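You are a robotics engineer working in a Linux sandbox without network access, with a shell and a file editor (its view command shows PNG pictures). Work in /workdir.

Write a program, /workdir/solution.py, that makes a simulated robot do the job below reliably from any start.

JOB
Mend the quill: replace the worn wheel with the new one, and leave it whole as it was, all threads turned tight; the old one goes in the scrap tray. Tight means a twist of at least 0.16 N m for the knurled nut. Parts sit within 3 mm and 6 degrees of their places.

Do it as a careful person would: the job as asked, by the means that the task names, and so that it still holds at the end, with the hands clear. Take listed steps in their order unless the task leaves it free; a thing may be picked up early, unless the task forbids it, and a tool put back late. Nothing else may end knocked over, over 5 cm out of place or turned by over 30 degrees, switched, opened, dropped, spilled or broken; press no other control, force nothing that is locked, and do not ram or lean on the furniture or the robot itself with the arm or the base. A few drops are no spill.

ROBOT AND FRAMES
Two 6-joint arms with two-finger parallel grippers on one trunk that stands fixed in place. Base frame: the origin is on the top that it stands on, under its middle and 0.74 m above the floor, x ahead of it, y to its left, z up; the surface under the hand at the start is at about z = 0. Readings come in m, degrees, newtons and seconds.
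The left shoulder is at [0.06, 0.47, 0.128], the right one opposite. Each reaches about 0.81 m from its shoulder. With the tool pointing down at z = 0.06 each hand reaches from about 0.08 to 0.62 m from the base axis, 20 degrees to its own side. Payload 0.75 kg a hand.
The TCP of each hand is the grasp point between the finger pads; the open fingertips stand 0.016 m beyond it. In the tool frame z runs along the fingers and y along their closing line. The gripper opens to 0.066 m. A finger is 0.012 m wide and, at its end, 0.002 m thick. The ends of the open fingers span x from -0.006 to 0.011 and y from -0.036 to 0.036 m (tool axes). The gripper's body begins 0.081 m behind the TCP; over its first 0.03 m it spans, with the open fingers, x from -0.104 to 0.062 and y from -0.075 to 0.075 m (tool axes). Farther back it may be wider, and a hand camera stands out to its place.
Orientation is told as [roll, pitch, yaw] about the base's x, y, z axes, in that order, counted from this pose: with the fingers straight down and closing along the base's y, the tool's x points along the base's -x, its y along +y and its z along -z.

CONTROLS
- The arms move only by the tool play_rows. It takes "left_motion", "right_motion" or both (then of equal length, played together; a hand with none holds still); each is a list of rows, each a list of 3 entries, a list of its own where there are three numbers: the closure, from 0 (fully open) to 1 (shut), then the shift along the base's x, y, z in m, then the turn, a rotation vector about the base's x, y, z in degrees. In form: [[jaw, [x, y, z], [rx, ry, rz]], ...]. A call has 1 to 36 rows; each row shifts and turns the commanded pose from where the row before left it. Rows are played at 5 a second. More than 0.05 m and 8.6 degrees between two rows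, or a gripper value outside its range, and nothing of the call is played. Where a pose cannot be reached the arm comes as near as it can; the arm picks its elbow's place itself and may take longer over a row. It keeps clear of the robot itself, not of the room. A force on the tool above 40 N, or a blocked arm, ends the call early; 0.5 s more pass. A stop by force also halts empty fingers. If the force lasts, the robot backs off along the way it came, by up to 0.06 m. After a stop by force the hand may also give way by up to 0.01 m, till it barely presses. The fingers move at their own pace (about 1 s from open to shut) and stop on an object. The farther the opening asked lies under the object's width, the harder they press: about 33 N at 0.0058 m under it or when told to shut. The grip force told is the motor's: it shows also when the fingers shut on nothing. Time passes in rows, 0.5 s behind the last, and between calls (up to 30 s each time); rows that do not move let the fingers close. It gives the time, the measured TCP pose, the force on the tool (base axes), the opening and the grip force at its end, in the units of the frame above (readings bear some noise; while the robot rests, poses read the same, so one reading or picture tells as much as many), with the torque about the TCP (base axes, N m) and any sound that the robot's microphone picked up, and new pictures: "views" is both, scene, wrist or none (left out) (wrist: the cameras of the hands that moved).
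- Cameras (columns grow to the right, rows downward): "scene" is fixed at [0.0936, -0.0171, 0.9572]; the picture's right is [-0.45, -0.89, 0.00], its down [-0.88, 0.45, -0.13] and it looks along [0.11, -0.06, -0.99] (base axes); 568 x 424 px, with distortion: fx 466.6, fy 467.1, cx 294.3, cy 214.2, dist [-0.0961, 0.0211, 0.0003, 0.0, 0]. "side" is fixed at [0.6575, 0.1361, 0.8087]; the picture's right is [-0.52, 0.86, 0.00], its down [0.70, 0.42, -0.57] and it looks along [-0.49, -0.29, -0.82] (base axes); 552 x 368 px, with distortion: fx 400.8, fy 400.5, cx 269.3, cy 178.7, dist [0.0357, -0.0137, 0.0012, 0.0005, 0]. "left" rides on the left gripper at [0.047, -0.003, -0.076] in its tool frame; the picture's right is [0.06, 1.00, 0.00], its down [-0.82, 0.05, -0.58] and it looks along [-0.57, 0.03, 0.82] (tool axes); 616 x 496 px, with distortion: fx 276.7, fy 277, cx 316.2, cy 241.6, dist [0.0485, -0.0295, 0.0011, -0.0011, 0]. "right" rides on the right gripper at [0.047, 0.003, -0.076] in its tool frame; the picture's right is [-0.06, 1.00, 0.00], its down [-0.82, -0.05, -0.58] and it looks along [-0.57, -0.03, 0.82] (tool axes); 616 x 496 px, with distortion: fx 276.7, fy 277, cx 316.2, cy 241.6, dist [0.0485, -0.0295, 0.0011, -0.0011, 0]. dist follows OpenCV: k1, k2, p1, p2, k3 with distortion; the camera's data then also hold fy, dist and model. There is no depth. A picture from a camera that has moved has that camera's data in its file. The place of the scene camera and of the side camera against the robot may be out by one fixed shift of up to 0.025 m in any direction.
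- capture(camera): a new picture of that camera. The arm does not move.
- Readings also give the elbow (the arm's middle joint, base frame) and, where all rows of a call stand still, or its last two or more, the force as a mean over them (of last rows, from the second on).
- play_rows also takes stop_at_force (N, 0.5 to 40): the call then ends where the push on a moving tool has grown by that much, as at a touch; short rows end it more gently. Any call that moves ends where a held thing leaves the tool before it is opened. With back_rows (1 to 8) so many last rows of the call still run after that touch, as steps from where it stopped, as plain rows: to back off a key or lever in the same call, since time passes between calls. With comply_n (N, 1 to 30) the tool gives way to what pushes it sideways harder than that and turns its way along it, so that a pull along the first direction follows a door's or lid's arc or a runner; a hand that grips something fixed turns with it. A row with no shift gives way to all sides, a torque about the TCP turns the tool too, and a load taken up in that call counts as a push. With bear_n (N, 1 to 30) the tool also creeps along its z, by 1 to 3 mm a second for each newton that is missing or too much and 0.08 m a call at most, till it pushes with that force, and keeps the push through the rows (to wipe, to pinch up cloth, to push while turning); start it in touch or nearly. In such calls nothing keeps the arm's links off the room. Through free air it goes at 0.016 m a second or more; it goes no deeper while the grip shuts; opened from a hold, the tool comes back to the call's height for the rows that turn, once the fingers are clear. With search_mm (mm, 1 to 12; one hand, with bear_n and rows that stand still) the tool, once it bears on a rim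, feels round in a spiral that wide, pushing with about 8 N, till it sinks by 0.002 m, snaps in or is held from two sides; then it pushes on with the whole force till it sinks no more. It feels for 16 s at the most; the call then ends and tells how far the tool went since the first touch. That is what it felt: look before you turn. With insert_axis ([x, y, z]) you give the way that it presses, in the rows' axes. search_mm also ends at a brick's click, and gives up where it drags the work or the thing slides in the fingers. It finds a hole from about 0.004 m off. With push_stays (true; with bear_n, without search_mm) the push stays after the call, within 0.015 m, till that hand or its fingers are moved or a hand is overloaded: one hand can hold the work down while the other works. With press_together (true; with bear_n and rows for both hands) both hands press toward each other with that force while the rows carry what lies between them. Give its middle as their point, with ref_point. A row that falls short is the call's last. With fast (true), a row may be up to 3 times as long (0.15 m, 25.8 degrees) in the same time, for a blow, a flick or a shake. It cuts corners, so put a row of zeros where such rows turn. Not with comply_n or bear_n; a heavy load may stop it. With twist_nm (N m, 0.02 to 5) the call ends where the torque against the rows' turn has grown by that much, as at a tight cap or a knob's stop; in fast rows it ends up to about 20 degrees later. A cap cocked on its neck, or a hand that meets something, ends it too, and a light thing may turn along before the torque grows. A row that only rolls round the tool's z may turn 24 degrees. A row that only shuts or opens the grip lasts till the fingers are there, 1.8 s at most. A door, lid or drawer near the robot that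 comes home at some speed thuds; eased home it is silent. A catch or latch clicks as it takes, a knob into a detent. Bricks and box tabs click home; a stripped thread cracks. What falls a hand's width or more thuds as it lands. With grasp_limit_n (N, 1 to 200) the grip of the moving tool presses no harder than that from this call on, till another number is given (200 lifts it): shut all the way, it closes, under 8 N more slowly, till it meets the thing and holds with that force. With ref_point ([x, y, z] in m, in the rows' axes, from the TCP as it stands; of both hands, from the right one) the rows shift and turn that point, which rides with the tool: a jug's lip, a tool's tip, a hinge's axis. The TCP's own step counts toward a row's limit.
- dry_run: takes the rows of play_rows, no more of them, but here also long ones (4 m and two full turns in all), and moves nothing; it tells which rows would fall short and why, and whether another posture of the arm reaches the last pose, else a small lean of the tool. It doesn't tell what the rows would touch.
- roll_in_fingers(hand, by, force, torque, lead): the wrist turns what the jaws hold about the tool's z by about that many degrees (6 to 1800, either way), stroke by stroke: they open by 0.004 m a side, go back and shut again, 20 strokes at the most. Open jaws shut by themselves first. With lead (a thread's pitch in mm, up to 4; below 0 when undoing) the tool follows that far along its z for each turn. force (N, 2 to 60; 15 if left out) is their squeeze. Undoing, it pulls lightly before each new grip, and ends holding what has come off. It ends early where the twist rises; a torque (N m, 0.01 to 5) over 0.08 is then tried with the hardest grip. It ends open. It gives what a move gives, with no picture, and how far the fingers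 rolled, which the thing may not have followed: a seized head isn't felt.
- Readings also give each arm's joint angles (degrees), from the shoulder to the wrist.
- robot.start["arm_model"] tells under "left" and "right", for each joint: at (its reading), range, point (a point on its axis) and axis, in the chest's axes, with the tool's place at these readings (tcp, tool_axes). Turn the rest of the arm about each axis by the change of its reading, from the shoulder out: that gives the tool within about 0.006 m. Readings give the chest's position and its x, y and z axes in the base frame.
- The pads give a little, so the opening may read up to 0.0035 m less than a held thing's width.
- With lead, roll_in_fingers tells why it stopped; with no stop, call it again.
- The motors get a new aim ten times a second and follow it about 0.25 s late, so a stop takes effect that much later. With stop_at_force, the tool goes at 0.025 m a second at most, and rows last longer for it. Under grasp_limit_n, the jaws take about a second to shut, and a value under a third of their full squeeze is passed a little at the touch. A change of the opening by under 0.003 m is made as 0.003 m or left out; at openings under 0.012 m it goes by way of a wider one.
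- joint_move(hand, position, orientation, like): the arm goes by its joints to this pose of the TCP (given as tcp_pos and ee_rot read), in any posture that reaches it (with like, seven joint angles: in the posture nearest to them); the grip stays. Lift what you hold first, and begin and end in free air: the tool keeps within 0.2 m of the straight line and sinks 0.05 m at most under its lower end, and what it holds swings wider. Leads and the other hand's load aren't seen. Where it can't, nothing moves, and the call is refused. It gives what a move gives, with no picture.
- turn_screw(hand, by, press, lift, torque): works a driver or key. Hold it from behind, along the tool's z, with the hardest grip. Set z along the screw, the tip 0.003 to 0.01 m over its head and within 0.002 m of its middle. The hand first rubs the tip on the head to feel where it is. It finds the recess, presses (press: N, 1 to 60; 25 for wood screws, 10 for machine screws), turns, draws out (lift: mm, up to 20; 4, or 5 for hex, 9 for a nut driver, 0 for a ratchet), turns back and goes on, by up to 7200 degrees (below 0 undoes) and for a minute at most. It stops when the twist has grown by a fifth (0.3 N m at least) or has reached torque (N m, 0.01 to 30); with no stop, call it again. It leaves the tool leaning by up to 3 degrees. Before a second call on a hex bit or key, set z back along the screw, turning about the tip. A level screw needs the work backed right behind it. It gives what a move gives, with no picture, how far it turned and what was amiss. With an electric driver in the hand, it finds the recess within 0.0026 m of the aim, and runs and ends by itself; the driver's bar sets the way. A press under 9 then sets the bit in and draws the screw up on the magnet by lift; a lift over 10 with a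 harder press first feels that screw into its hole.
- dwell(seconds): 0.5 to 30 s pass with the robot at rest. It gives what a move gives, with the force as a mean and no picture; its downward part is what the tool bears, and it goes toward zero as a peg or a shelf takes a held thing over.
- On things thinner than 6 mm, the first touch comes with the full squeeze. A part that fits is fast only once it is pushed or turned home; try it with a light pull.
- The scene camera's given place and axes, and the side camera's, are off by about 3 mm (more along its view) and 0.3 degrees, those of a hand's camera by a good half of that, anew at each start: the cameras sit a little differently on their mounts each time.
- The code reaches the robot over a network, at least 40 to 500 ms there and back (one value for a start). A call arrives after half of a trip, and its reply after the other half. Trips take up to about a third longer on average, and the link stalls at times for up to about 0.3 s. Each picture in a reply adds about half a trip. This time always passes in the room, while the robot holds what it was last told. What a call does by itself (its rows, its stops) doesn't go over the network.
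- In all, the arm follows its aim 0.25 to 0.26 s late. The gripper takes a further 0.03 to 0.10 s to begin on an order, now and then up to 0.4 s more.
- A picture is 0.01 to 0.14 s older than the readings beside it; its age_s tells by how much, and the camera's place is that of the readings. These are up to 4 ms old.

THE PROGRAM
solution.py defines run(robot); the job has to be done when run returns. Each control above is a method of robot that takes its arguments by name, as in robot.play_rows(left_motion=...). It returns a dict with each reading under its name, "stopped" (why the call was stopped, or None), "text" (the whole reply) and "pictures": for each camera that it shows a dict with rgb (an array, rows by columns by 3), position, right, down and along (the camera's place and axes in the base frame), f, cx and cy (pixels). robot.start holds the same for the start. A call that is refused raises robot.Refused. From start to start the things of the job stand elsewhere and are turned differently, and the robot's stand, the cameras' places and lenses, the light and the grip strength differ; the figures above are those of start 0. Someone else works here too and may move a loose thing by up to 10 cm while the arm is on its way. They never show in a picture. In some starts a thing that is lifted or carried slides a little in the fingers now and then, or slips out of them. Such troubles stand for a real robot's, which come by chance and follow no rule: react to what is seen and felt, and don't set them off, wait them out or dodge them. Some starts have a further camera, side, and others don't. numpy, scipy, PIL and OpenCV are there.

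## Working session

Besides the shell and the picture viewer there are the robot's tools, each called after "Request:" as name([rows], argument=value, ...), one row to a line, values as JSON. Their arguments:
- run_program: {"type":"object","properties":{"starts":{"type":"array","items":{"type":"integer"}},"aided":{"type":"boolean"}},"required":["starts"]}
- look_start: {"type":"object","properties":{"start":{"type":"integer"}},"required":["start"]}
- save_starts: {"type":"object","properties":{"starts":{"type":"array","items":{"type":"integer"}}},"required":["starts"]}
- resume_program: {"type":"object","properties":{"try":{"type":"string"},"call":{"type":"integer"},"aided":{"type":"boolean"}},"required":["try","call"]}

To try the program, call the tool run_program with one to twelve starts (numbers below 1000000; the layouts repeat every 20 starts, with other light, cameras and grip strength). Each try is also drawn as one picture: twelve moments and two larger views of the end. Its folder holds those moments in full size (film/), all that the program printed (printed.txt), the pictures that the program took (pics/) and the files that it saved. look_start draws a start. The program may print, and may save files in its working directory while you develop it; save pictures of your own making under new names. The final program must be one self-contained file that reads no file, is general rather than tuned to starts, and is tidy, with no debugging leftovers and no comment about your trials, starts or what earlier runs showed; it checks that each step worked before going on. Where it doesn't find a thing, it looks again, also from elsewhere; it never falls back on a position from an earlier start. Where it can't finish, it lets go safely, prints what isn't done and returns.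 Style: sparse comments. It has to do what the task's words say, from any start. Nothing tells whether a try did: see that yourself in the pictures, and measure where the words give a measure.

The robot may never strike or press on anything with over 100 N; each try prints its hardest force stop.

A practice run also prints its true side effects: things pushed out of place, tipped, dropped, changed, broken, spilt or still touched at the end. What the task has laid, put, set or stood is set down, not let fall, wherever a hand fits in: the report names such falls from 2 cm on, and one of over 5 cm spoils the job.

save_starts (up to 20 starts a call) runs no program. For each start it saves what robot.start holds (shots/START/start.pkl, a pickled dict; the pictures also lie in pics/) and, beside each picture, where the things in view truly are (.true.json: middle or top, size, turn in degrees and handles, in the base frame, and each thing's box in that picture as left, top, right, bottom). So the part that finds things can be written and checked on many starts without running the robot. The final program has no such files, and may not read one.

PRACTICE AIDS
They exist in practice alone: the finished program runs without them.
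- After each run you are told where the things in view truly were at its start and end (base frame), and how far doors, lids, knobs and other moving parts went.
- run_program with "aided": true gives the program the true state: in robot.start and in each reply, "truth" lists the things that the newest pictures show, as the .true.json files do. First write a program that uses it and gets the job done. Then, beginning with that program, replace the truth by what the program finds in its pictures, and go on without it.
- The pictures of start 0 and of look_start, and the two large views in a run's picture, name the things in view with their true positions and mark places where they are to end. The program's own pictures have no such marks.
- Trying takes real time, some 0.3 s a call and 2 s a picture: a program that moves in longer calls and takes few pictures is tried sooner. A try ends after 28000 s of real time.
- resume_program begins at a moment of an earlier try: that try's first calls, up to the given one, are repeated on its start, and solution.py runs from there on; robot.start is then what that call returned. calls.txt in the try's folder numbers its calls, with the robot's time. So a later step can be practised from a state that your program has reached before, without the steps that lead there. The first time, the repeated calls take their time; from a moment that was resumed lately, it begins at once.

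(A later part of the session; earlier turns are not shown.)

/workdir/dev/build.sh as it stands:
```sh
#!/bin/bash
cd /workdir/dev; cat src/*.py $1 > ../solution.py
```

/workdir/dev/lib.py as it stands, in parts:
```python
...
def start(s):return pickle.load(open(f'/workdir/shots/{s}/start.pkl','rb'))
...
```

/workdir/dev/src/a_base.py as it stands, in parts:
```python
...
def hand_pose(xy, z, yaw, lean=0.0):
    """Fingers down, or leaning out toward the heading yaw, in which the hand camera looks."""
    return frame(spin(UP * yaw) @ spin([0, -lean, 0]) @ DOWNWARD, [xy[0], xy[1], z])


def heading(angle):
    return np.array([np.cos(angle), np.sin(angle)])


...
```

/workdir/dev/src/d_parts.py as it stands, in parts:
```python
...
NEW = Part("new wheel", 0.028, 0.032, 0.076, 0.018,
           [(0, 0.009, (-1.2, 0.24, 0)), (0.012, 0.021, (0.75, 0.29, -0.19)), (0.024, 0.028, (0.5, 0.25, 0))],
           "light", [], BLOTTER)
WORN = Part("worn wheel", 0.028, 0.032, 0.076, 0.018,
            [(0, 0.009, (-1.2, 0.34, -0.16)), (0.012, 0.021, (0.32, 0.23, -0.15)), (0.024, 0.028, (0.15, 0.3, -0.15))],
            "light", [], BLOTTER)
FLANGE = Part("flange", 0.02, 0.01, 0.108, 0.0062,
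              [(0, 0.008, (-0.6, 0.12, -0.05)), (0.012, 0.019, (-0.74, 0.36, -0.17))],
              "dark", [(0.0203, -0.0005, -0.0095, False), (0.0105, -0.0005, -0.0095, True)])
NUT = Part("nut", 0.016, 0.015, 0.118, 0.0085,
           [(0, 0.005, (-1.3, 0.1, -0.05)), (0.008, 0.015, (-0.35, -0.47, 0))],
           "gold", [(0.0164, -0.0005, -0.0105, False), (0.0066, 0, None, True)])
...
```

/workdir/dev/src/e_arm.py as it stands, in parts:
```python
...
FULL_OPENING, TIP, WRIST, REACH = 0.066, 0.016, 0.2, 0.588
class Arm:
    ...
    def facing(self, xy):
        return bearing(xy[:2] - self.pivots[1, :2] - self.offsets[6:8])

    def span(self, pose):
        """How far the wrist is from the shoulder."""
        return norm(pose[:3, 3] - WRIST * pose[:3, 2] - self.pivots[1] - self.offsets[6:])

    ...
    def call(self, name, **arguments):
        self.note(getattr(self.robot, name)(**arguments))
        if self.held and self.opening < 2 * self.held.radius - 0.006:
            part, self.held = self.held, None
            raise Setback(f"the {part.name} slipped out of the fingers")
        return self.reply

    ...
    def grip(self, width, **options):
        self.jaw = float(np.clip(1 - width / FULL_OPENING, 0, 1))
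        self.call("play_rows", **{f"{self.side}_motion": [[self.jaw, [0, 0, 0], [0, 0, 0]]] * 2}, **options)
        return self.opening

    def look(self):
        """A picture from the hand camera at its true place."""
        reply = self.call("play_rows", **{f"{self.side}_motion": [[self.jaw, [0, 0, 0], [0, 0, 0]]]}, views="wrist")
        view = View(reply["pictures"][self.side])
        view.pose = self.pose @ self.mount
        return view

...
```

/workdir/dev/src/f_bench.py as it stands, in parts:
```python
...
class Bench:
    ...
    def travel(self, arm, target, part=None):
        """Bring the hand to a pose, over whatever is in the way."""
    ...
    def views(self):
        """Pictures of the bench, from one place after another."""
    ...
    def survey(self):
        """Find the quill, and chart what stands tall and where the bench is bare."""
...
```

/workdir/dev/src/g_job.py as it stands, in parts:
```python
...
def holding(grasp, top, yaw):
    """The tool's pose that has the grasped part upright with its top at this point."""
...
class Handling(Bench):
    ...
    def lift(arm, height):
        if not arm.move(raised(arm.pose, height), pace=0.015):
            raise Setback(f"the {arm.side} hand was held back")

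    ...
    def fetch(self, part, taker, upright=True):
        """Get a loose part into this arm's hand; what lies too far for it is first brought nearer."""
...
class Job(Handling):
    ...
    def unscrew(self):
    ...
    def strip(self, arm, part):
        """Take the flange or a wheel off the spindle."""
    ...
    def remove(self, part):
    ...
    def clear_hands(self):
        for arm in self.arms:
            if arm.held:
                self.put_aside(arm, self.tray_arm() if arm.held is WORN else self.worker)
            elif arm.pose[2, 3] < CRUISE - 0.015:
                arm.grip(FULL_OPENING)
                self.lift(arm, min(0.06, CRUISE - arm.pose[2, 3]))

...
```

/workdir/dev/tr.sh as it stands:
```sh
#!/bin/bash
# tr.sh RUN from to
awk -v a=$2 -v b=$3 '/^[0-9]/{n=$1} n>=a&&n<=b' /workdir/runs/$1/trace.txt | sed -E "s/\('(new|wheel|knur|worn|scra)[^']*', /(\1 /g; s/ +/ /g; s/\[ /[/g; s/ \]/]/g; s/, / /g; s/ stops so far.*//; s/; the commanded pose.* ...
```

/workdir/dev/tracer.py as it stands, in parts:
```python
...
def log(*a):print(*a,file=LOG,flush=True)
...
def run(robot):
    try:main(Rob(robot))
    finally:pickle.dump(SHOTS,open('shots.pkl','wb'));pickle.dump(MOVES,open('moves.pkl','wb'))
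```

View /workdir/dev/m.png

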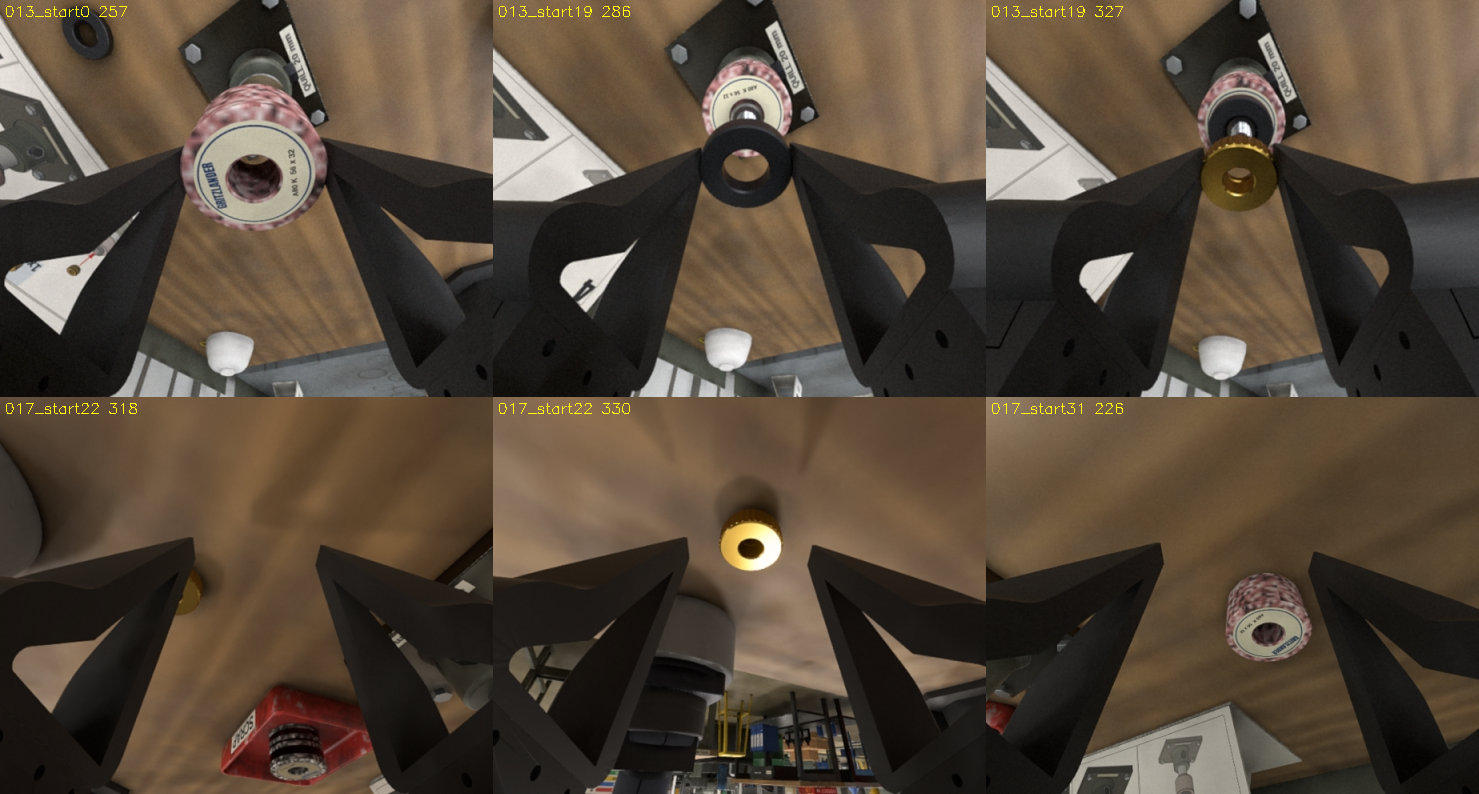

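```bash
cd /workdir
dev/tr.sh 017_start20 184 196 150 | grep draw_off | sed -E 's/yaw.*foot/foot/'; cd dev; cat > drops.py <<'E'


RNG=np.random.default_rng(int(time.time()*1000)%2**31)
KEY={NUT:'knur',FLANGE:'whee',WORN:'worn',NEW:'new '}
def true_of(T,part):return next((t for t in T or [] if t['name'][:4]==KEY[part] and 'centre' in t),None)
def main(robot):
    J=Job(robot);J.survey();arm=J.worker
    q=np.array((true_of(robot.start['truth'],NUT) or true_of(robot.start['truth'],WORN))['centre'][:2]);shift=J.axis-q
    for part in(NUT,FLANGE,WORN,NEW):
        for attempt in range(4):
            try:
                if part in J.stack:J.unscrew() if part is NUT else J.strip(arm,part)
                else:J.fetch(part,arm)
                d=heading(RNG.uniform(0,2*np.pi));r=RNG.uniform(.015,.075);yaw=arm.facing(J.axis)
                J.travel(arm,holding(arm.grasp,np.r_[J.axis+r*d,.15+part.height],yaw))
                v=np.r_[d*RNG.choice([-1,1])*RNG.uniform(0,.02),0].tolist();arm.held=None;jaw=1-(2*part.radius+.004)/FULL_OPENING
                arm.call('play_rows',**{arm.side+'_motion':[[arm.jaw,v,[0,0,0]],[jaw,v,[0,0,0]],[jaw,[0,0,0],[0,0,0]]]});arm.grip(FULL_OPENING);J.lift(arm,.02)
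            except Setback as e:
                log('setback',e);J.places.pop(part,None);J.clear_hands()
            except Trouble as e:break
            next(J.views());t=true_of(SHOTS[-1]['truth'],part);SHOTS[-1].update(case=(part.name,attempt),axis=J.axis,Q=J.quill,shift=shift,stack=[p.name for p in J.stack],places={p.name:x for p,x in J.places.items()},tray=J.tray)
            if t is None:log('LAND',part.name,None);break
            c=np.array(t['centre']);rel=c[:2]-q;log('LAND',part.name,rel.round(3),t['tilt'],t['foot_top_z'],'call',NCALL[0])
            if norm(rel)<.004:
                if part not in J.stack:J.stack.append(part)
                continue
            if part in J.stack:J.stack.remove(part)
            xy=c[:2]+shift;J.places[part]=np.r_[xy,t['foot_top_z'][1]]
            if t['tilt']==0 and norm(rel)>.11 and attempt<3:continue
            f=arm.facing(xy)
            for back,side in((-.03,.07),(-.03,-.07),(.04,0),(-.04,0)):
                pose=hand_pose(xy-back*heading(f)+side*heading(f+np.pi/2),.17,f)
                if arm.span(pose)<REACH:
                    J.travel(arm,pose);arm.look();SHOTS[-1].update(case=(part.name,attempt),shift=shift,stack=[p.name for p in J.stack])
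            break
        if part in J.stack:break
E
./build.sh "tracer.py drops.py"
```

```text
190 t270 r remove.strip.draw_off.move tcp [-1. -1.3 107.3] foot [-0.4 -0.3 78.4] ax [-0.1 0.3] F [-1.5 -1.4 -8.2] Tz 0.01 op 0.
191 t271 r remove.strip.draw_off.move tcp [-0.7 -1. 110.8] foot [-0.1 -0.1 81.9] ax [-0.1 0.4] F [-1.7 -1.3 -8.1] Tz 0.0 op 0.0
192 t272 r remove.strip.draw_off.move tcp [-0.6 -1.2 122.2] foot [-0. -0.2 93.3] ax [-0.1 0.3] F [-1.4 -0.9 -2.2] Tz 0.01 op 0.
193 t274 r remove.strip.draw_off.move tcp [-0.6 -0.6 131.9] foot [-0.2 0.3 103.] ax [0.4 0.3] F [-1.2 -0.3 -9.] Tz -0.04 op 0.
194 t275 r remove.strip.draw_off.move tcp [-0.7 -0.5 144.6] foot [-0.2 0.4 115.7] ax [0.1 0.2] F [-0.5 -2.9 -9.5] Tz -0.02 op 
195 t276 r remove.strip.draw_off.move tcp [-0.3 0.7 156.7] foot [0.4 1.9 127.8] ax [-0.4 -0.3] F [-1.2 -0.7 -8.7] Tz -0.07 op 0.
196 t277 r remove.strip.draw_off.move tcp [0.2 2.7 171.7] foot [1. 4.1 142.8] ax [-0.4 -0.6] F [-1. 0.4 -8.2] Tz -0.01 op 0.055 
```

Request:
run_program(starts=[32], aided=true)

```text
start 32: the program ran to its end; ended at 256 s after 153 calls; force stops 0; side effects: qw worn was dropped, not set down; picture: runs/018_start32/film.png
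truly, at the start (base frame, m): new wheel middle [0.299, 0.181, 0.016], turned -28.0 degrees; wheel flange middle [0.315, 0.05, 0.113], turned -90.0 degrees; knurled nut middle [0.315, 0.05, 0.126], turned -90.0 degrees; worn wheel middle [0.315, 0.05, 0.092], turned -90.0 degrees; scrap tray top [0.232, -0.16, 0.004], turned -65.0 degrees; scrap tray middle [0.232, -0.16, 0.013], turned -65.0 degrees; leaflet middle [0.567, 0.15, 0.133], turned -73.0 degrees
truly, at the end (base frame, m): new wheel middle [0.296, 0.226, 0.016], turned -40.0 degrees; wheel flange middle [0.32, -0.021, 0.013], turned -75.0 degrees; knurled nut middle [0.309, -0.055, 0.008], turned 14.0 degrees; worn wheel middle [0.293, 0.144, 0.021], turned -96.0 degrees; scrap tray top [0.232, -0.16, 0.004], turned -65.0 degrees; leaflet middle [0.567, 0.15, 0.133], turned -73.0 degrees; scrap tray middle [0.232, -0.16, 0.013], turned -65.0 degrees; tape measure middle [0.69, -0.42, 0.033], turned -120.0 degrees
```

Request:
run_program(starts=[33,34,35,36,38,39,40,41,42,43,44,49], aided=true)

```text
start 33: the program ran to its end; ended at 314 s after 193 calls; force stops 0; side effects: qw worn was dropped, not set down; qw flange was dropped, not set down; qw nut was dropped, not set down; picture: runs/019_start33/film.png
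truly, at the start (base frame, m): new wheel middle [0.246, 0.337, 0.016], turned 151.0 degrees; wheel flange middle [0.265, 0.05, 0.113], turned -90.0 degrees; knurled nut middle [0.265, 0.05, 0.126], turned -90.0 degrees; worn wheel middle [0.265, 0.05, 0.092], turned -90.0 degrees; scrap tray top [0.208, -0.172, 0.004], turned -55.0 degrees; leaflet middle [0.539, 0.069, 0.133], turned -109.0 degrees; scrap tray middle [0.208, -0.172, 0.013], turned -55.0 degrees
truly, at the end (base frame, m):

start 34: the program ran to its end; ended at 309 s after 205 calls; force stops 0; side effects: qw worn was dropped, not set down; picture: runs/019_start34/film.png
truly, at the start (base frame, m): new wheel middle [0.297, 0.291, 0.016], turned -51.0 degrees; wheel flange middle [0.265, 0.1, 0.113], turned -90.0 degrees; knurled nut middle [0.265, 0.1, 0.126], turned -90.0 degrees; worn wheel middle [0.265, 0.1, 0.092], turned -90.0 degrees; scrap tray top [0.401, -0.159, 0.004], turned -66.0 degrees; scrap tray middle [0.401, -0.159, 0.013], turned -66.0 degrees; leaflet middle [0.557, 0.215, 0.133], turned -78.0 degrees
truly, at the end (base frame, m):

start 35: the program ran to its end; ended at 255 s after 181 calls; force stops 0; side effects: qw worn on the floor; qw worn was dropped, not set down; picture: runs/019_start35/film.png
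truly, at the start (base frame, m): new wheel middle [0.301, 0.252, 0.016], turned 101.0 degrees; wheel flange middle [0.315, 0.05, 0.113], turned -90.0 degrees; knurled nut middle [0.315, 0.05, 0.126], turned -90.0 degrees; worn wheel middle [0.315, 0.05, 0.092], turned -90.0 degrees; scrap tray top [0.264, -0.22, 0.004], turned -58.0 degrees; scrap tray middle [0.264, -0.22, 0.013], turned -58.0 degrees; leaflet middle [0.604, 0.154, 0.133], turned -104.0 degrees
truly, at the end (base frame, m):

start 36: the program ran to its end; ended at 375 s after 278 calls; force stops 1, the hardest at 56 N; side effects: none; picture: runs/019_start36/film.png
truly, at the start (base frame, m): new wheel middle [0.197, 0.289, 0.016], turned -94.0 degrees; wheel flange middle [0.265, 0.1, 0.113], turned -90.0 degrees; knurled nut middle [0.265, 0.1, 0.126], turned -90.0 degrees; worn wheel middle [0.265, 0.1, 0.092], turned -90.0 degrees; scrap tray top [0.231, -0.121, 0.004], turned -119.0 degrees; leaflet middle [0.525, 0.239, 0.133], turned -103.0 degrees; dust mask middle [0.62, 0.59, 0.032], turned -65.0 degrees
truly, at the end (base frame, m): new wheel middle [0.197, 0.289, 0.016], turned -94.0 degrees; wheel flange middle [0.265, 0.1, 0.113], turned 146.0 degrees; knurled nut middle [0.265, 0.1, 0.136], turned -35.0 degrees; worn wheel middle [0.265, 0.1, 0.092], turned -96.0 degrees; scrap tray top [0.231, -0.121, 0.004], turned -119.0 degrees; leaflet middle [0.525, 0.239, 0.133], turned -103.0 degrees; dust mask middle [0.62, 0.59, 0.032], turned -65.0 degrees; tape measure middle [0.64, -0.37, 0.033], turned -120.0 degrees; torch middle [0.63, -0.78, 0.022], turned -78.0 degrees

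start 38: the program ran to its end; ended at 283 s after 184 calls; force stops 0; side effects: qw worn on the floor; qw nut was dropped, not set down; qw flange was dropped, not set down; picture: runs/019_start38/film.png
truly, at the start (base frame, m): new wheel middle [0.367, 0.088, 0.016], turned -54.0 degrees; wheel flange middle [0.265, 0.1, 0.113], turned -90.0 degrees; knurled nut middle [0.265, 0.1, 0.126], turned -90.0 degrees; worn wheel middle [0.265, 0.1, 0.092], turned -90.0 degrees; scrap tray top [0.16, -0.055, 0.004], turned -104.0 degrees; scrap tray middle [0.16, -0.055, 0.013], turned -104.0 degrees; leaflet middle [0.524, 0.13, 0.133], turned -91.0 degrees
truly, at the end (base frame, m): new wheel middle [0.371, 0.088, 0.016], turned -55.0 degrees; wheel flange middle [0.341, 0.111, 0.02], turned -120.0 degrees; knurled nut middle [0.165, 0.124, 0.008], turned 129.0 degrees; worn wheel middle [0.64, 0.781, -0.712], turned 104.0 degrees; scrap tray top [0.16, -0.055, 0.004], turned -104.0 degrees; dust mask middle [0.62, 0.59, 0.032], turned -65.0 degrees; tape measure middle [0.64, -0.37, 0.033], turned -120.0 degrees; leaflet middle [0.524, 0.13, 0.133], turned -91.0 degrees; torch middle [0.63, -0.78, 0.022], turned -78.0 degrees

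start 39: the program ran to its end; ended at 381 s after 222 calls; force stops 0; side effects: qw worn was dropped, not set down; picture: runs/019_start39/film.png
truly, at the start (base frame, m): new wheel middle [0.432, 0.016, 0.016], turned -14.0 degrees; wheel flange middle [0.315, 0.0, 0.113], turned -90.0 degrees; knurled nut middle [0.315, 0.0, 0.126], turned -90.0 degrees; worn wheel middle [0.315, 0.0, 0.092], turned -90.0 degrees; scrap tray top [0.273, -0.288, 0.004], turned -124.0 degrees; scrap tray middle [0.273, -0.288, 0.013], turned -124.0 degrees; leaflet middle [0.6, -0.123, 0.133], turned -90.0 degrees
truly, at the end (base frame, m): 
  return _methods._mean(a, axis=axis, dtype=dtype,
  ret = um.true_divide(

start 40: the program ran to its end; ended at 298 s after 213 calls; force stops 0; side effects: qw worn was dropped, not set down; picture: runs/019_start40/film.png
truly, at the start (base frame, m): new wheel middle [0.254, 0.09, 0.016], turned -34.0 degrees; wheel flange middle [0.265, -0.05, 0.113], turned -90.0 degrees; knurled nut middle [0.265, -0.05, 0.126], turned -90.0 degrees; worn wheel middle [0.265, -0.05, 0.092], turned -90.0 degrees; scrap tray top [0.228, -0.232, 0.004], turned -60.0 degrees; scrap tray middle [0.228, -0.232, 0.013], turned -60.0 degrees; leaflet middle [0.558, -0.137, 0.133], turned -103.0 degrees
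truly, at the end (base frame, m):

start 41: the program ran to its end; ended at 396 s after 232 calls; force stops 0; side effects: qw worn was dropped, not set down; qw flange was dropped, not set down; qw nut was dropped, not set down; picture: runs/019_start41/film.png
truly, at the start (base frame, m): new wheel middle [0.397, 0.139, 0.016], turned 11.0 degrees; wheel flange middle [0.265, 0.1, 0.113], turned -90.0 degrees; knurled nut middle [0.265, 0.1, 0.126], turned -90.0 degrees; worn wheel middle [0.265, 0.1, 0.092], turned -90.0 degrees; scrap tray top [0.337, -0.171, 0.004], turned -100.0 degrees; scrap tray middle [0.337, -0.171, 0.013], turned -100.0 degrees; leaflet middle [0.59, 0.011, 0.133], turned -97.0 degrees
truly, at the end (base frame, m):

start 42: the program ran to its end; ended at 382 s after 256 calls; force stops 0; side effects: qw worn was dropped, not set down; qw nut was dropped, not set down; qw flange was dropped, not set down; picture: runs/019_start42/film.png
truly, at the start (base frame, m): new wheel middle [0.298, 0.144, 0.016], turned -136.0 degrees; wheel flange middle [0.315, 0.05, 0.113], turned -90.0 degrees; knurled nut middle [0.315, 0.05, 0.126], turned -90.0 degrees; worn wheel middle [0.315, 0.05, 0.092], turned -90.0 degrees; scrap tray top [0.291, -0.139, 0.004], turned -87.0 degrees; scrap tray middle [0.291, -0.139, 0.013], turned -87.0 degrees; leaflet middle [0.547, -0.008, 0.133], turned -80.0 degrees
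truly, at the end (base frame, m): new wheel middle [0.392, 0.057, 0.021], turned -138.0 degrees; wheel flange middle [0.419, 0.013, 0.005], turned -156.0 degrees; knurled nut middle [0.393, -0.015, 0.008], turned -91.0 degrees; worn wheel middle [0.443, -0.001, 0.023], turned -70.0 degrees; scrap tray top [0.291, -0.139, 0.004], turned -87.0 degrees; leaflet middle [0.567, -0.007, 0.133], turned -84.0 degrees; scrap tray middle [0.291, -0.139, 0.013], turned -87.0 degrees; tape measure middle [0.69, -0.42, 0.033], turned -120.0 degrees

start 43: the program ran to its end; ended at 322 s after 180 calls; force stops 0; side effects: qw worn was dropped, not set down; picture: runs/019_start43/film.png
truly, at the start (base frame, m): new wheel middle [0.381, 0.127, 0.016], turned -167.0 degrees; wheel flange middle [0.265, 0.05, 0.113], turned -90.0 degrees; knurled nut middle [0.265, 0.05, 0.126], turned -90.0 degrees; worn wheel middle [0.265, 0.05, 0.092], turned -90.0 degrees; scrap tray top [0.3, -0.25, 0.004], turned -105.0 degrees; scrap tray middle [0.3, -0.25, 0.013], turned -105.0 degrees; leaflet middle [0.567, 0.132, 0.133], turned -83.0 degrees
truly, at the end (base frame, m):

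start 44: the program ran to its end; ended at 302 s after 219 calls; force stops 0; side effects: qw new on the floor; qw worn was dropped, not set down; qw flange was dropped, not set down; qw nut was dropped, not set down; picture: runs/019_start44/film.png
truly, at the start (base frame, m): new wheel middle [0.368, 0.286, 0.016], turned 178.0 degrees; wheel flange middle [0.315, 0.05, 0.113], turned -90.0 degrees; knurled nut middle [0.315, 0.05, 0.126], turned -90.0 degrees; worn wheel middle [0.315, 0.05, 0.092], turned -90.0 degrees; scrap tray top [0.305, -0.183, 0.004], turned -126.0 degrees; scrap tray middle [0.305, -0.183, 0.013], turned -126.0 degrees; leaflet middle [0.563, -0.033, 0.133], turned -102.0 degrees
truly, at the end (base frame, m):

start 49: the program ran to its end; ended at 336 s after 234 calls; force stops 0; side effects: qw worn was dropped, not set down; picture: runs/019_start49/film.png
truly, at the start (base frame, m): new wheel middle [0.291, 0.24, 0.016], turned -19.0 degrees; wheel flange middle [0.265, 0.0, 0.113], turned -90.0 degrees; knurled nut middle [0.265, 0.0, 0.126], turned -90.0 degrees; worn wheel middle [0.265, 0.0, 0.092], turned -90.0 degrees; scrap tray top [0.268, -0.289, 0.004], turned -78.0 degrees; leaflet middle [0.533, -0.136, 0.133], turned -94.0 degrees; scrap tray middle [0.268, -0.289, 0.013], turned -78.0 degrees
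truly, at the end (base frame, m):
```

```bash
cd /workdir; for r in runs/01[89]_*; do echo -n "${r#runs/01?_start}: "; grep -h "^LAND\|^setback" $r/trace.txt | sed -E 's/LAND //; s/ wheel//; s/ +/ /g; s/call//; s/0\././g; s/[][]//g; s/, /-/' | tr '\n' '|' | cut -c1-520; echo; done; grep -h "passed its limit" runs/019_start36/trace.txt | cut -c1-200
```

```text
32: nut -.006 -.103 180 .0-.015  97|flange  .005 -.071 26 -.002-.028  118|worn -.022 .094 11 -.001-.042  145|

33: nut -.015 .074 152 -.001-.029  102|flange .03 .048 0 .01-.02  135|worn .079 .007 90 -.002-.058  168|new None|

34: nut -.008 .146 180 .0-.015  101|setback the flange slipped out of the fingers|flange . . 0 .108-.118  125|flange  .037 -.054 0 .01-.02  148|worn None|new None|

35: nut -.037 -.057 0 .01-.025  106|flange -.002 -.08  17 -.001-.022  132|worn  .453 -2.401 90 -.751--.672  161|new None|

36: setback the nut slipped out of the fingers|nut . . 0 .122-.137  71|setback the nut slipped out of the fingers|nut . . 0 .129-.144  205|setback the nut slipped out of the fingers|nut . . 0 .129-.144  242|setback the nut slipped out of the fingers|nut . . 0 .129-.144  278|

38: nut -.1 .024 0 .0-.015  101|flange -.136 -.031 0 .0-.01  129|flange .076 .011 67 -.008-.048  150|worn .375 .681 90 -.743--.681  184|

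39: setback the nut slipped out of the fingers|nut . . 0 .129-.144  110|nut .08 .209 180 .0-.015  141|setback the fingers missed the flange|flange . . 0 .108-.118  156|flange None|worn None|setback the fingers met something above the new|new None|

40: nut  .046 -.083 0 .0-.015  98|flange -.036 -.114 138 -.002-.043  129|worn None|setback the new slipped out of the fingers|new None|

41: nut .025 .093 180 .0-.015  104|flange  .183 -.017 0 .0-.01  133|flange  .018 -.168 180 .0-.01  178|worn -.214 .232 90 -.011-.067  203|new None|

42: nut -.094 .061 0 .0-.015  112|nut None|flange None|worn None|new .077 .007 11 -.002-.044  254|

43: nut -.126 -.049 180 .0-.015  96|flange  .065 -.061 162 -.001-.022  128|worn None|new None|

44: nut -.061 .08  0 .0-.015  109|flange  .007 -.056 0 .01-.02  145|setback the worn slipped out of the fingers|worn . . 0 .076-.108  170|worn None|new None|

49: nut None|flange None|worn None|new None|

51 t66 l unscrew.roll_to                        tcp [ -0.6  14.7 143.8] yaw -91 tilt [-1.   2.5] foot [ -1.   13.7 119.5] ax [ 1.  -1.9] F [-0.4  2.6  1.9] Tz -0.06 op 0.0267 31.6 stopped in row 8 (le
```

```bash
cd /workdir && ls dev dev/src runs | head -150 && wc -l dev/src/*
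```

```text
dev:
003_start5.pkl
003_start5.png
003_start8.pkl
003_start8.png
build.sh
chaos.py
d0.pkl
d1.pkl
drops.py
e1.py
e2.py
e3.py
ed.py
ev.sh
exp_common.py
fric.py
fric2.py
geo.py
lib.py
m.png
m2.png
m_scene0.png
m_scene1.png
mont.py
show.py
src
sub.py
t1.py
t10.py
t11.py
t12.py
t13.py
t14.py
t15.py
t16.py
t2.py
t3.py
t4.py
t5.py
t6.py
t7.py
t8.py
t9.py
tr.sh
tracer.py
wr.sh
x.py

dev/src:
a_base.py
b_view.py
c_quill.py
d_parts.py
e_arm.py
f_bench.py
g_job.py

runs:
002_start8
003_start5
003_start8
004_start4
005_start4
006_start4
007_start4
007_start6
007_start7
008_start4
009_start4
010_start4
011_start4
012_start4
012_start5
013_start0
013_start19
013_start2
014_start1
014_start10
014_start11
014_start12
014_start13
014_start14
014_start15
014_start17
014_start18
014_start3
014_start6
014_start9
016_start26
017_start20
017_start21
017_start22
017_start23
017_start24
017_start25
017_start27
017_start28
017_start29
017_start30
017_start31
017_start37
018_start32
019_start33
019_start34
019_start35
019_start36
019_start38
019_start39
019_start40
019_start41
019_start42
019_start43
019_start44
019_start49
   66 dev/src/a_base.py
  173 dev/src/b_view.py
   52 dev/src/c_quill.py
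  120 dev/src/d_parts.py
  238 dev/src/e_arm.py
  172 dev/src/f_bench.py
  458 dev/src/g_job.py
 1279 total
```

```bash
cd /workdir && cat dev/src/a_base.py dev/src/b_view.py dev/src/c_quill.py
```

```text
"""Replace the worn wheel of the grinding quill.

Each arm's joints are calibrated against the quill's base plate with the hand camera. The arm nearer
to the quill strips and rebuilds it; the arm nearer to the scrap tray takes the worn wheel there.
"""
import itertools

import cv2
import numpy as np
from numpy.linalg import inv, norm
from scipy.ndimage import map_coordinates
from scipy.spatial.transform import Rotation

UP = np.array([0.0, 0.0, 1.0])
DOWNWARD = np.diag([-1.0, 1.0, -1.0])
DEG = np.pi / 180


class Trouble(Exception):
    """The job cannot be finished."""


class Setback(Exception):
    """A step did not work and has to be tried again."""


def frame(rotation=np.eye(3), place=(0, 0, 0)):
    pose = np.eye(4)
    pose[:3, :3], pose[:3, 3] = rotation, place
    return pose


def spin(vector):
    return Rotation.from_rotvec(vector).as_matrix()


def apply(pose, points):
    return np.asarray(points) @ pose[:3, :3].T + pose[:3, 3]


def nudged(pose, step):
    """The pose shifted by step[:3] and turned about its own origin by step[3:]."""
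    return frame(spin(step[3:]) @ pose[:3, :3], pose[:3, 3] + step[:3])


def raised(pose, height):
    return frame(pose[:3, :3], pose[:3, 3] + UP * height)


def gap(start, end):
    """The step that nudges start into end."""
    return np.r_[end[:3, 3] - start[:3, 3], Rotation.from_matrix(end[:3, :3] @ start[:3, :3].T).as_rotvec()]


def hand_pose(xy, z, yaw, lean=0.0):
    """Fingers down, or leaning out toward the heading yaw, in which the hand camera looks."""
    return frame(spin(UP * yaw) @ spin([0, -lean, 0]) @ DOWNWARD, [xy[0], xy[1], z])


def heading(angle):
    return np.array([np.cos(angle), np.sin(angle)])


def bearing(vector):
    return np.arctan2(vector[1], vector[0])


# ---------------------------------------------------------------- pictures

class View:
    """A picture with its lens and its camera's pose."""

    def __init__(self, picture):
        self.rgb = np.asarray(picture["rgb"], np.float32)
        self.focal = np.array([picture["f"], picture.get("fy", picture["f"])])
        self.centre = np.array([picture["cx"], picture["cy"]])
        self.dist = np.array(picture.get("dist", np.zeros(5)), float)
        axes = np.array([picture["right"], picture["down"], picture["along"]], float).T
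        self.pose = frame(Rotation.from_matrix(axes).as_matrix(), picture["position"])
        self.channels = {}

    def project(self, points):
        local = apply(inv(self.pose), points)
        flat = np.clip(local[..., :2] / np.maximum(local[..., 2:], 1e-3), -1.3, 1.3)
        x, y = flat[..., 0], flat[..., 1]
        k1, k2, p1, p2, k3 = self.dist
        r = x * x + y * y
        gain = 1 + r * (k1 + r * (k2 + r * k3))
        bent = [x * gain + 2 * p1 * x * y + p2 * (r + 2 * x * x), y * gain + p1 * (r + 2 * y * y) + 2 * p2 * x * y]
        return np.stack(bent, -1) * self.focal + self.centre

    def inside(self, pixels, margin=2):
        return ((pixels >= margin) & (pixels <= np.array(self.rgb.shape[1::-1]) - 1 - margin)).all(-1)

    def channel(self, name):
        if name not in self.channels:
            self.channels[name] = np.ascontiguousarray(CHANNELS[name](*np.moveaxis(self.rgb, 2, 0)), np.float32)
        return self.channels[name]

    def tints(self):
        """Lightness, blueness and redness on a log scale, so that light and colour cast only shift them."""
        r, g, b = np.moveaxis(np.log(self.rgb + 12), 2, 0)
        return np.dstack([(r + g + b) / 3, b - (r + g) / 2, r - g])

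    def wood(self):
        """The tints of the bench's top."""
        tints = self.tints()[::4, ::4].reshape(-1, 3)
        return np.median(tints[(np.abs(tints - WOOD) < [0.7, 0.2, 0.12]).all(1)], 0)

    def plan(self, image, grid, z):
        """The image as it would lie on the level z, and which cells it covers."""
        pixels = self.project(np.dstack([grid, np.full(grid.shape[:2], z)])).astype(np.float32)
        return cv2.remap(image, pixels, None, cv2.INTER_LINEAR, borderMode=cv2.BORDER_REPLICATE), self.inside(pixels, 0)


WOOD = np.array([4.5, -0.45, 0.23])
CHANNELS = {
    "light": lambda r, g, b: (r + g + b) / 3,
    "dark": lambda r, g, b: -np.minimum(r, 110),
    "gold": lambda r, g, b: np.maximum((r + g) / 2 - 1.8 * b, -40),
    "cool": lambda r, g, b: b - r,
    "warmth": lambda r, g, b: (r - b) / (r + g + b + 30),
}


def grid_about(centre, half, step):
    half = np.broadcast_to(half, 2)
    xs, ys = (np.arange(-round(h / step), round(h / step) + 1) * step + c for c, h in zip(centre, half))
    return np.stack(np.meshgrid(xs, ys, indexing="ij"), -1)


class Edges:
    """Points on a model's edges; the named channel falls from the left of the tangent to its right."""

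    def __init__(self, points, tangents, channel, weight=1.0):
        self.points, self.tangents = np.array(points), np.array(tangents)
        self.channel = np.broadcast_to(channel, len(self.points))
        self.weight = np.broadcast_to(weight, len(self.points))

    def __add__(self, other):
        return Edges(*(np.concatenate([getattr(self, key), getattr(other, key)])
                       for key in ("points", "tangents", "channel", "weight")))

    def __getitem__(self, keep):
        return Edges(self.points[keep], self.tangents[keep], self.channel[keep], self.weight[keep])


def polyline(corners, count, channel, weight=1.0):
    corners = np.array(corners, float)
    sides = np.diff(corners, axis=0)
    shares = (np.arange(count) + 1.0) / (count + 1)
    points = corners[:-1, None] + sides[:, None] * shares[:, None]
    return Edges(points.reshape(-1, 3), np.repeat(sides / norm(sides, axis=1)[:, None], count, 0), channel, weight)


def rectangle(x0, x1, half, z, count, channel, weight=1.0):
    return polyline([(x0, -half, z), (x1, -half, z), (x1, half, z), (x0, half, z), (x0, -half, z)], count, channel, weight)


def circle(radius, z, channel, weight=1.0, count=36, hole=False):
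    angles = np.arange(count) * 2 * np.pi / count
    cos, sin = np.cos(angles), np.sin(angles)
    return Edges(np.c_[radius * cos, radius * sin, np.full(count, z)],
                 np.c_[-sin, cos, np.zeros(count)] * (-1 if hole else 1), channel, weight)


def edge_normals(view, edges, pose):
    pixels = view.project(apply(pose, edges.points))
    along = view.project(apply(pose, edges.points + edges.tangents * 1e-4)) - pixels
    along /= norm(along, axis=1)[:, None] + 1e-12
    return pixels, along[:, ::-1] * [-1, 1]


def nearest_edges(view, edges, pixels, normals, reach):
    """How far along its normal each point finds its steepest edge, and how steep that is."""
    steps = np.arange(-reach - 1.5, reach + 1.51, 0.25)
    across = normals[:, None, None, ::-1] * [1, -1] * np.array([-0.8, 0, 0.8])[:, None]
    spots = pixels[:, None, None] + normals[:, None, None] * steps[:, None, None] + across
    values = np.zeros(spots.shape[:2])
    for name in set(edges.channel):
        some = edges.channel == name
        values[some] = map_coordinates(view.channel(name), [spots[some, ..., 1], spots[some, ..., 0]],
                                       order=1, mode="nearest").mean(2)
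    fall, steps = values[:, :-8] - values[:, 8:], steps[4:-4]
    best = fall[:, 2:-2].argmax(1) + 2
    before, peak, after = (fall[np.arange(len(fall)), best + k] for k in (-2, 0, 2))
    offsets = steps[best] + np.clip(0.25 * (before - after) / np.minimum(before - 2 * peak + after, -1e-6), -0.5, 0.5)
    return offsets, np.where((peak >= before) & (peak >= after), peak, 0)


def fit_edges(view, edges, pose, sigma, reaches, pivot=None):
    """Move a model onto its edges in the view, within the uncertainty sigma of a step about the pivot.

    Gives the new pose, the share of the edges that was found, and the step's information matrix.
    """
    pivot = frame(place=pose[:3, 3] if pivot is None else pivot)
    prior = np.diag(1 / np.maximum(sigma, 1e-7) ** 2)
    step, share, information = np.zeros(6), 0.0, np.zeros((6, 6))

    def moved(by):
        return nudged(pivot, by) @ inv(pivot) @ pose

    for reach in reaches:
        pixels, normals = edge_normals(view, edges, moved(step))
        offsets, steepness = nearest_edges(view, edges, pixels, normals, reach)
        shown = view.inside(pixels)
        trust = shown * edges.weight * np.clip((steepness - 4) / 10, 0, 1)
        slopes = np.stack([((view.project(apply(moved(step + e), edges.points)) - pixels) * normals).sum(1) / 1e-5
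                           for e in np.eye(6) * 1e-5], 1)
        change = np.zeros(6)
        for scale in np.geomspace(reach, max(0.4, reach / 5), 6):
            weights = trust / (1 + ((offsets - slopes @ change) / scale) ** 2) ** 2 / 0.4 ** 2
            information = slopes.T @ (slopes * weights[:, None])
            change = np.linalg.solve(information + prior, slopes.T @ (weights * offsets) - prior @ step)
        step = step + change
        found = (trust > 0.3 * edges.weight) & (np.abs(offsets - slopes @ change) < 0.9)
        share = (found * edges.weight).sum() / max((shown * edges.weight).sum(), 0.4 * edges.weight.sum(), 1e-9)
    return moved(step), share, information


def behind(eye, points, pose, solids):
    """Which points are hidden from the eye by upright cylinders (radius, foot, top) at this pose."""
    eye, points = apply(inv(pose), eye), apply(inv(pose), points)
    hidden = np.zeros(len(points), bool)
    for radius, foot, top in solids:
        for z in np.linspace(foot, top, 7):
            share = (z - eye[2]) / (points[:, 2] - eye[2])
            hidden |= (norm(eye[:2] + (points[:, :2] - eye[:2]) * share[:, None], axis=1) < radius) & (points[:, 2] < z - 0.001)
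    return hidden


def peaks(score, count, spacing):
    score, found = score.copy(), []
    for _ in range(count):
        i, j = np.unravel_index(score.argmax(), score.shape)
        found.append((i, j))
        score[max(0, i - spacing):i + spacing + 1, max(0, j - spacing):j + spacing + 1] = -np.inf
    return found


# ---------------------------------------------------------------- the quill

PLATE_TOP, SHOULDER_TOP, STUD_TOP = 0.008, 0.117, 0.1325
PLATE_HALF, BOLT_AT = np.array([0.05, 0.065]), np.array([0.04, 0.055])
LABEL = (-0.0477, -0.0361, 0.0309)
BODY = [(0.032, 0.008, 0.016), (0.027, 0.016, 0.048), (0.019, 0.048, 0.076), (0.011, 0.076, 0.118)]


def plate_edges():
    edges = rectangle(*LABEL, PLATE_TOP, 7, "light")
    edges += rectangle(-PLATE_HALF[0], *PLATE_HALF, PLATE_TOP, 10, "cool", 0.1)
    for signs in itertools.product((-1, 1), repeat=2):
        corners = [(*(BOLT_AT * signs + 0.0079 * heading(k * np.pi / 3)), 0.0126) for k in range(7)]
        edges += polyline(corners, 3, "light")
    return edges


PLATE = plate_edges()


def find_plate(view, centre, half, yaws, scales=(1.0,), count=1):
    """The likeliest places of the base plate as (score, xy, yaw), best first."""
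    step = 0.002
    grid = grid_about(centre, np.add(half, 0.1), step)
    light, shown = view.plan(np.sqrt(view.channel("light")), grid, PLATE_TOP)
    warmth, _ = view.plan(cv2.GaussianBlur(view.channel("warmth"), (0, 0), 1), grid, PLATE_TOP)
    light, warmth = (np.where(shown, image, image[shown].mean() if shown.any() else 0) for image in (light, warmth))
    spots = light - cv2.blur(light, (13, 13))
    cells = grid_about((0, 0), 0.1, step)
    scores, choices = [], list(itertools.product(yaws, scales))
    for yaw, scale in choices:
        local = cells @ spin(UP * yaw)[:2, :2] / scale
        beyond = (np.abs(local) - PLATE_HALF).max(2)
        bolts = norm(np.abs(local) - BOLT_AT, axis=2) < 0.007
        label = (local[..., 0] > LABEL[0]) & (local[..., 0] < LABEL[1]) & (np.abs(local[..., 1]) < LABEL[2])
        drawn = np.float32(0.6 * (beyond > 0) + bolts + 0.7 * label)
        used = (beyond < 0.014) & (norm(local, axis=2) > 0.034)
        scores.append(correlation(warmth, beyond > 0, used) + correlation(spots, drawn - cv2.blur(drawn, (13, 13)), used))
    scores, middle = np.array(scores), grid[50:-50, 50:-50]
    best = scores.max(0)
    return [(best[cell], middle[cell], choices[scores[(slice(None), *cell)].argmax()][0]) for cell in peaks(best, count, 25)]


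def correlation(image, template, used):
    """The normalised correlation of the template's used cells at each place of the image."""
    image, mask = np.float32(image - image.mean()), np.float32(used)
    template = np.float32((template - template[used].mean()) * used)
    total, squares = (cv2.matchTemplate(layer, mask, cv2.TM_CCORR) for layer in (image, image * image))
    spread = np.maximum(squares - total ** 2 / mask.sum(), 0) + 0.02 * image.var() * mask.sum() + 1e-9
    return cv2.matchTemplate(image, template, cv2.TM_CCORR) / np.sqrt(spread * (template ** 2).sum())
```

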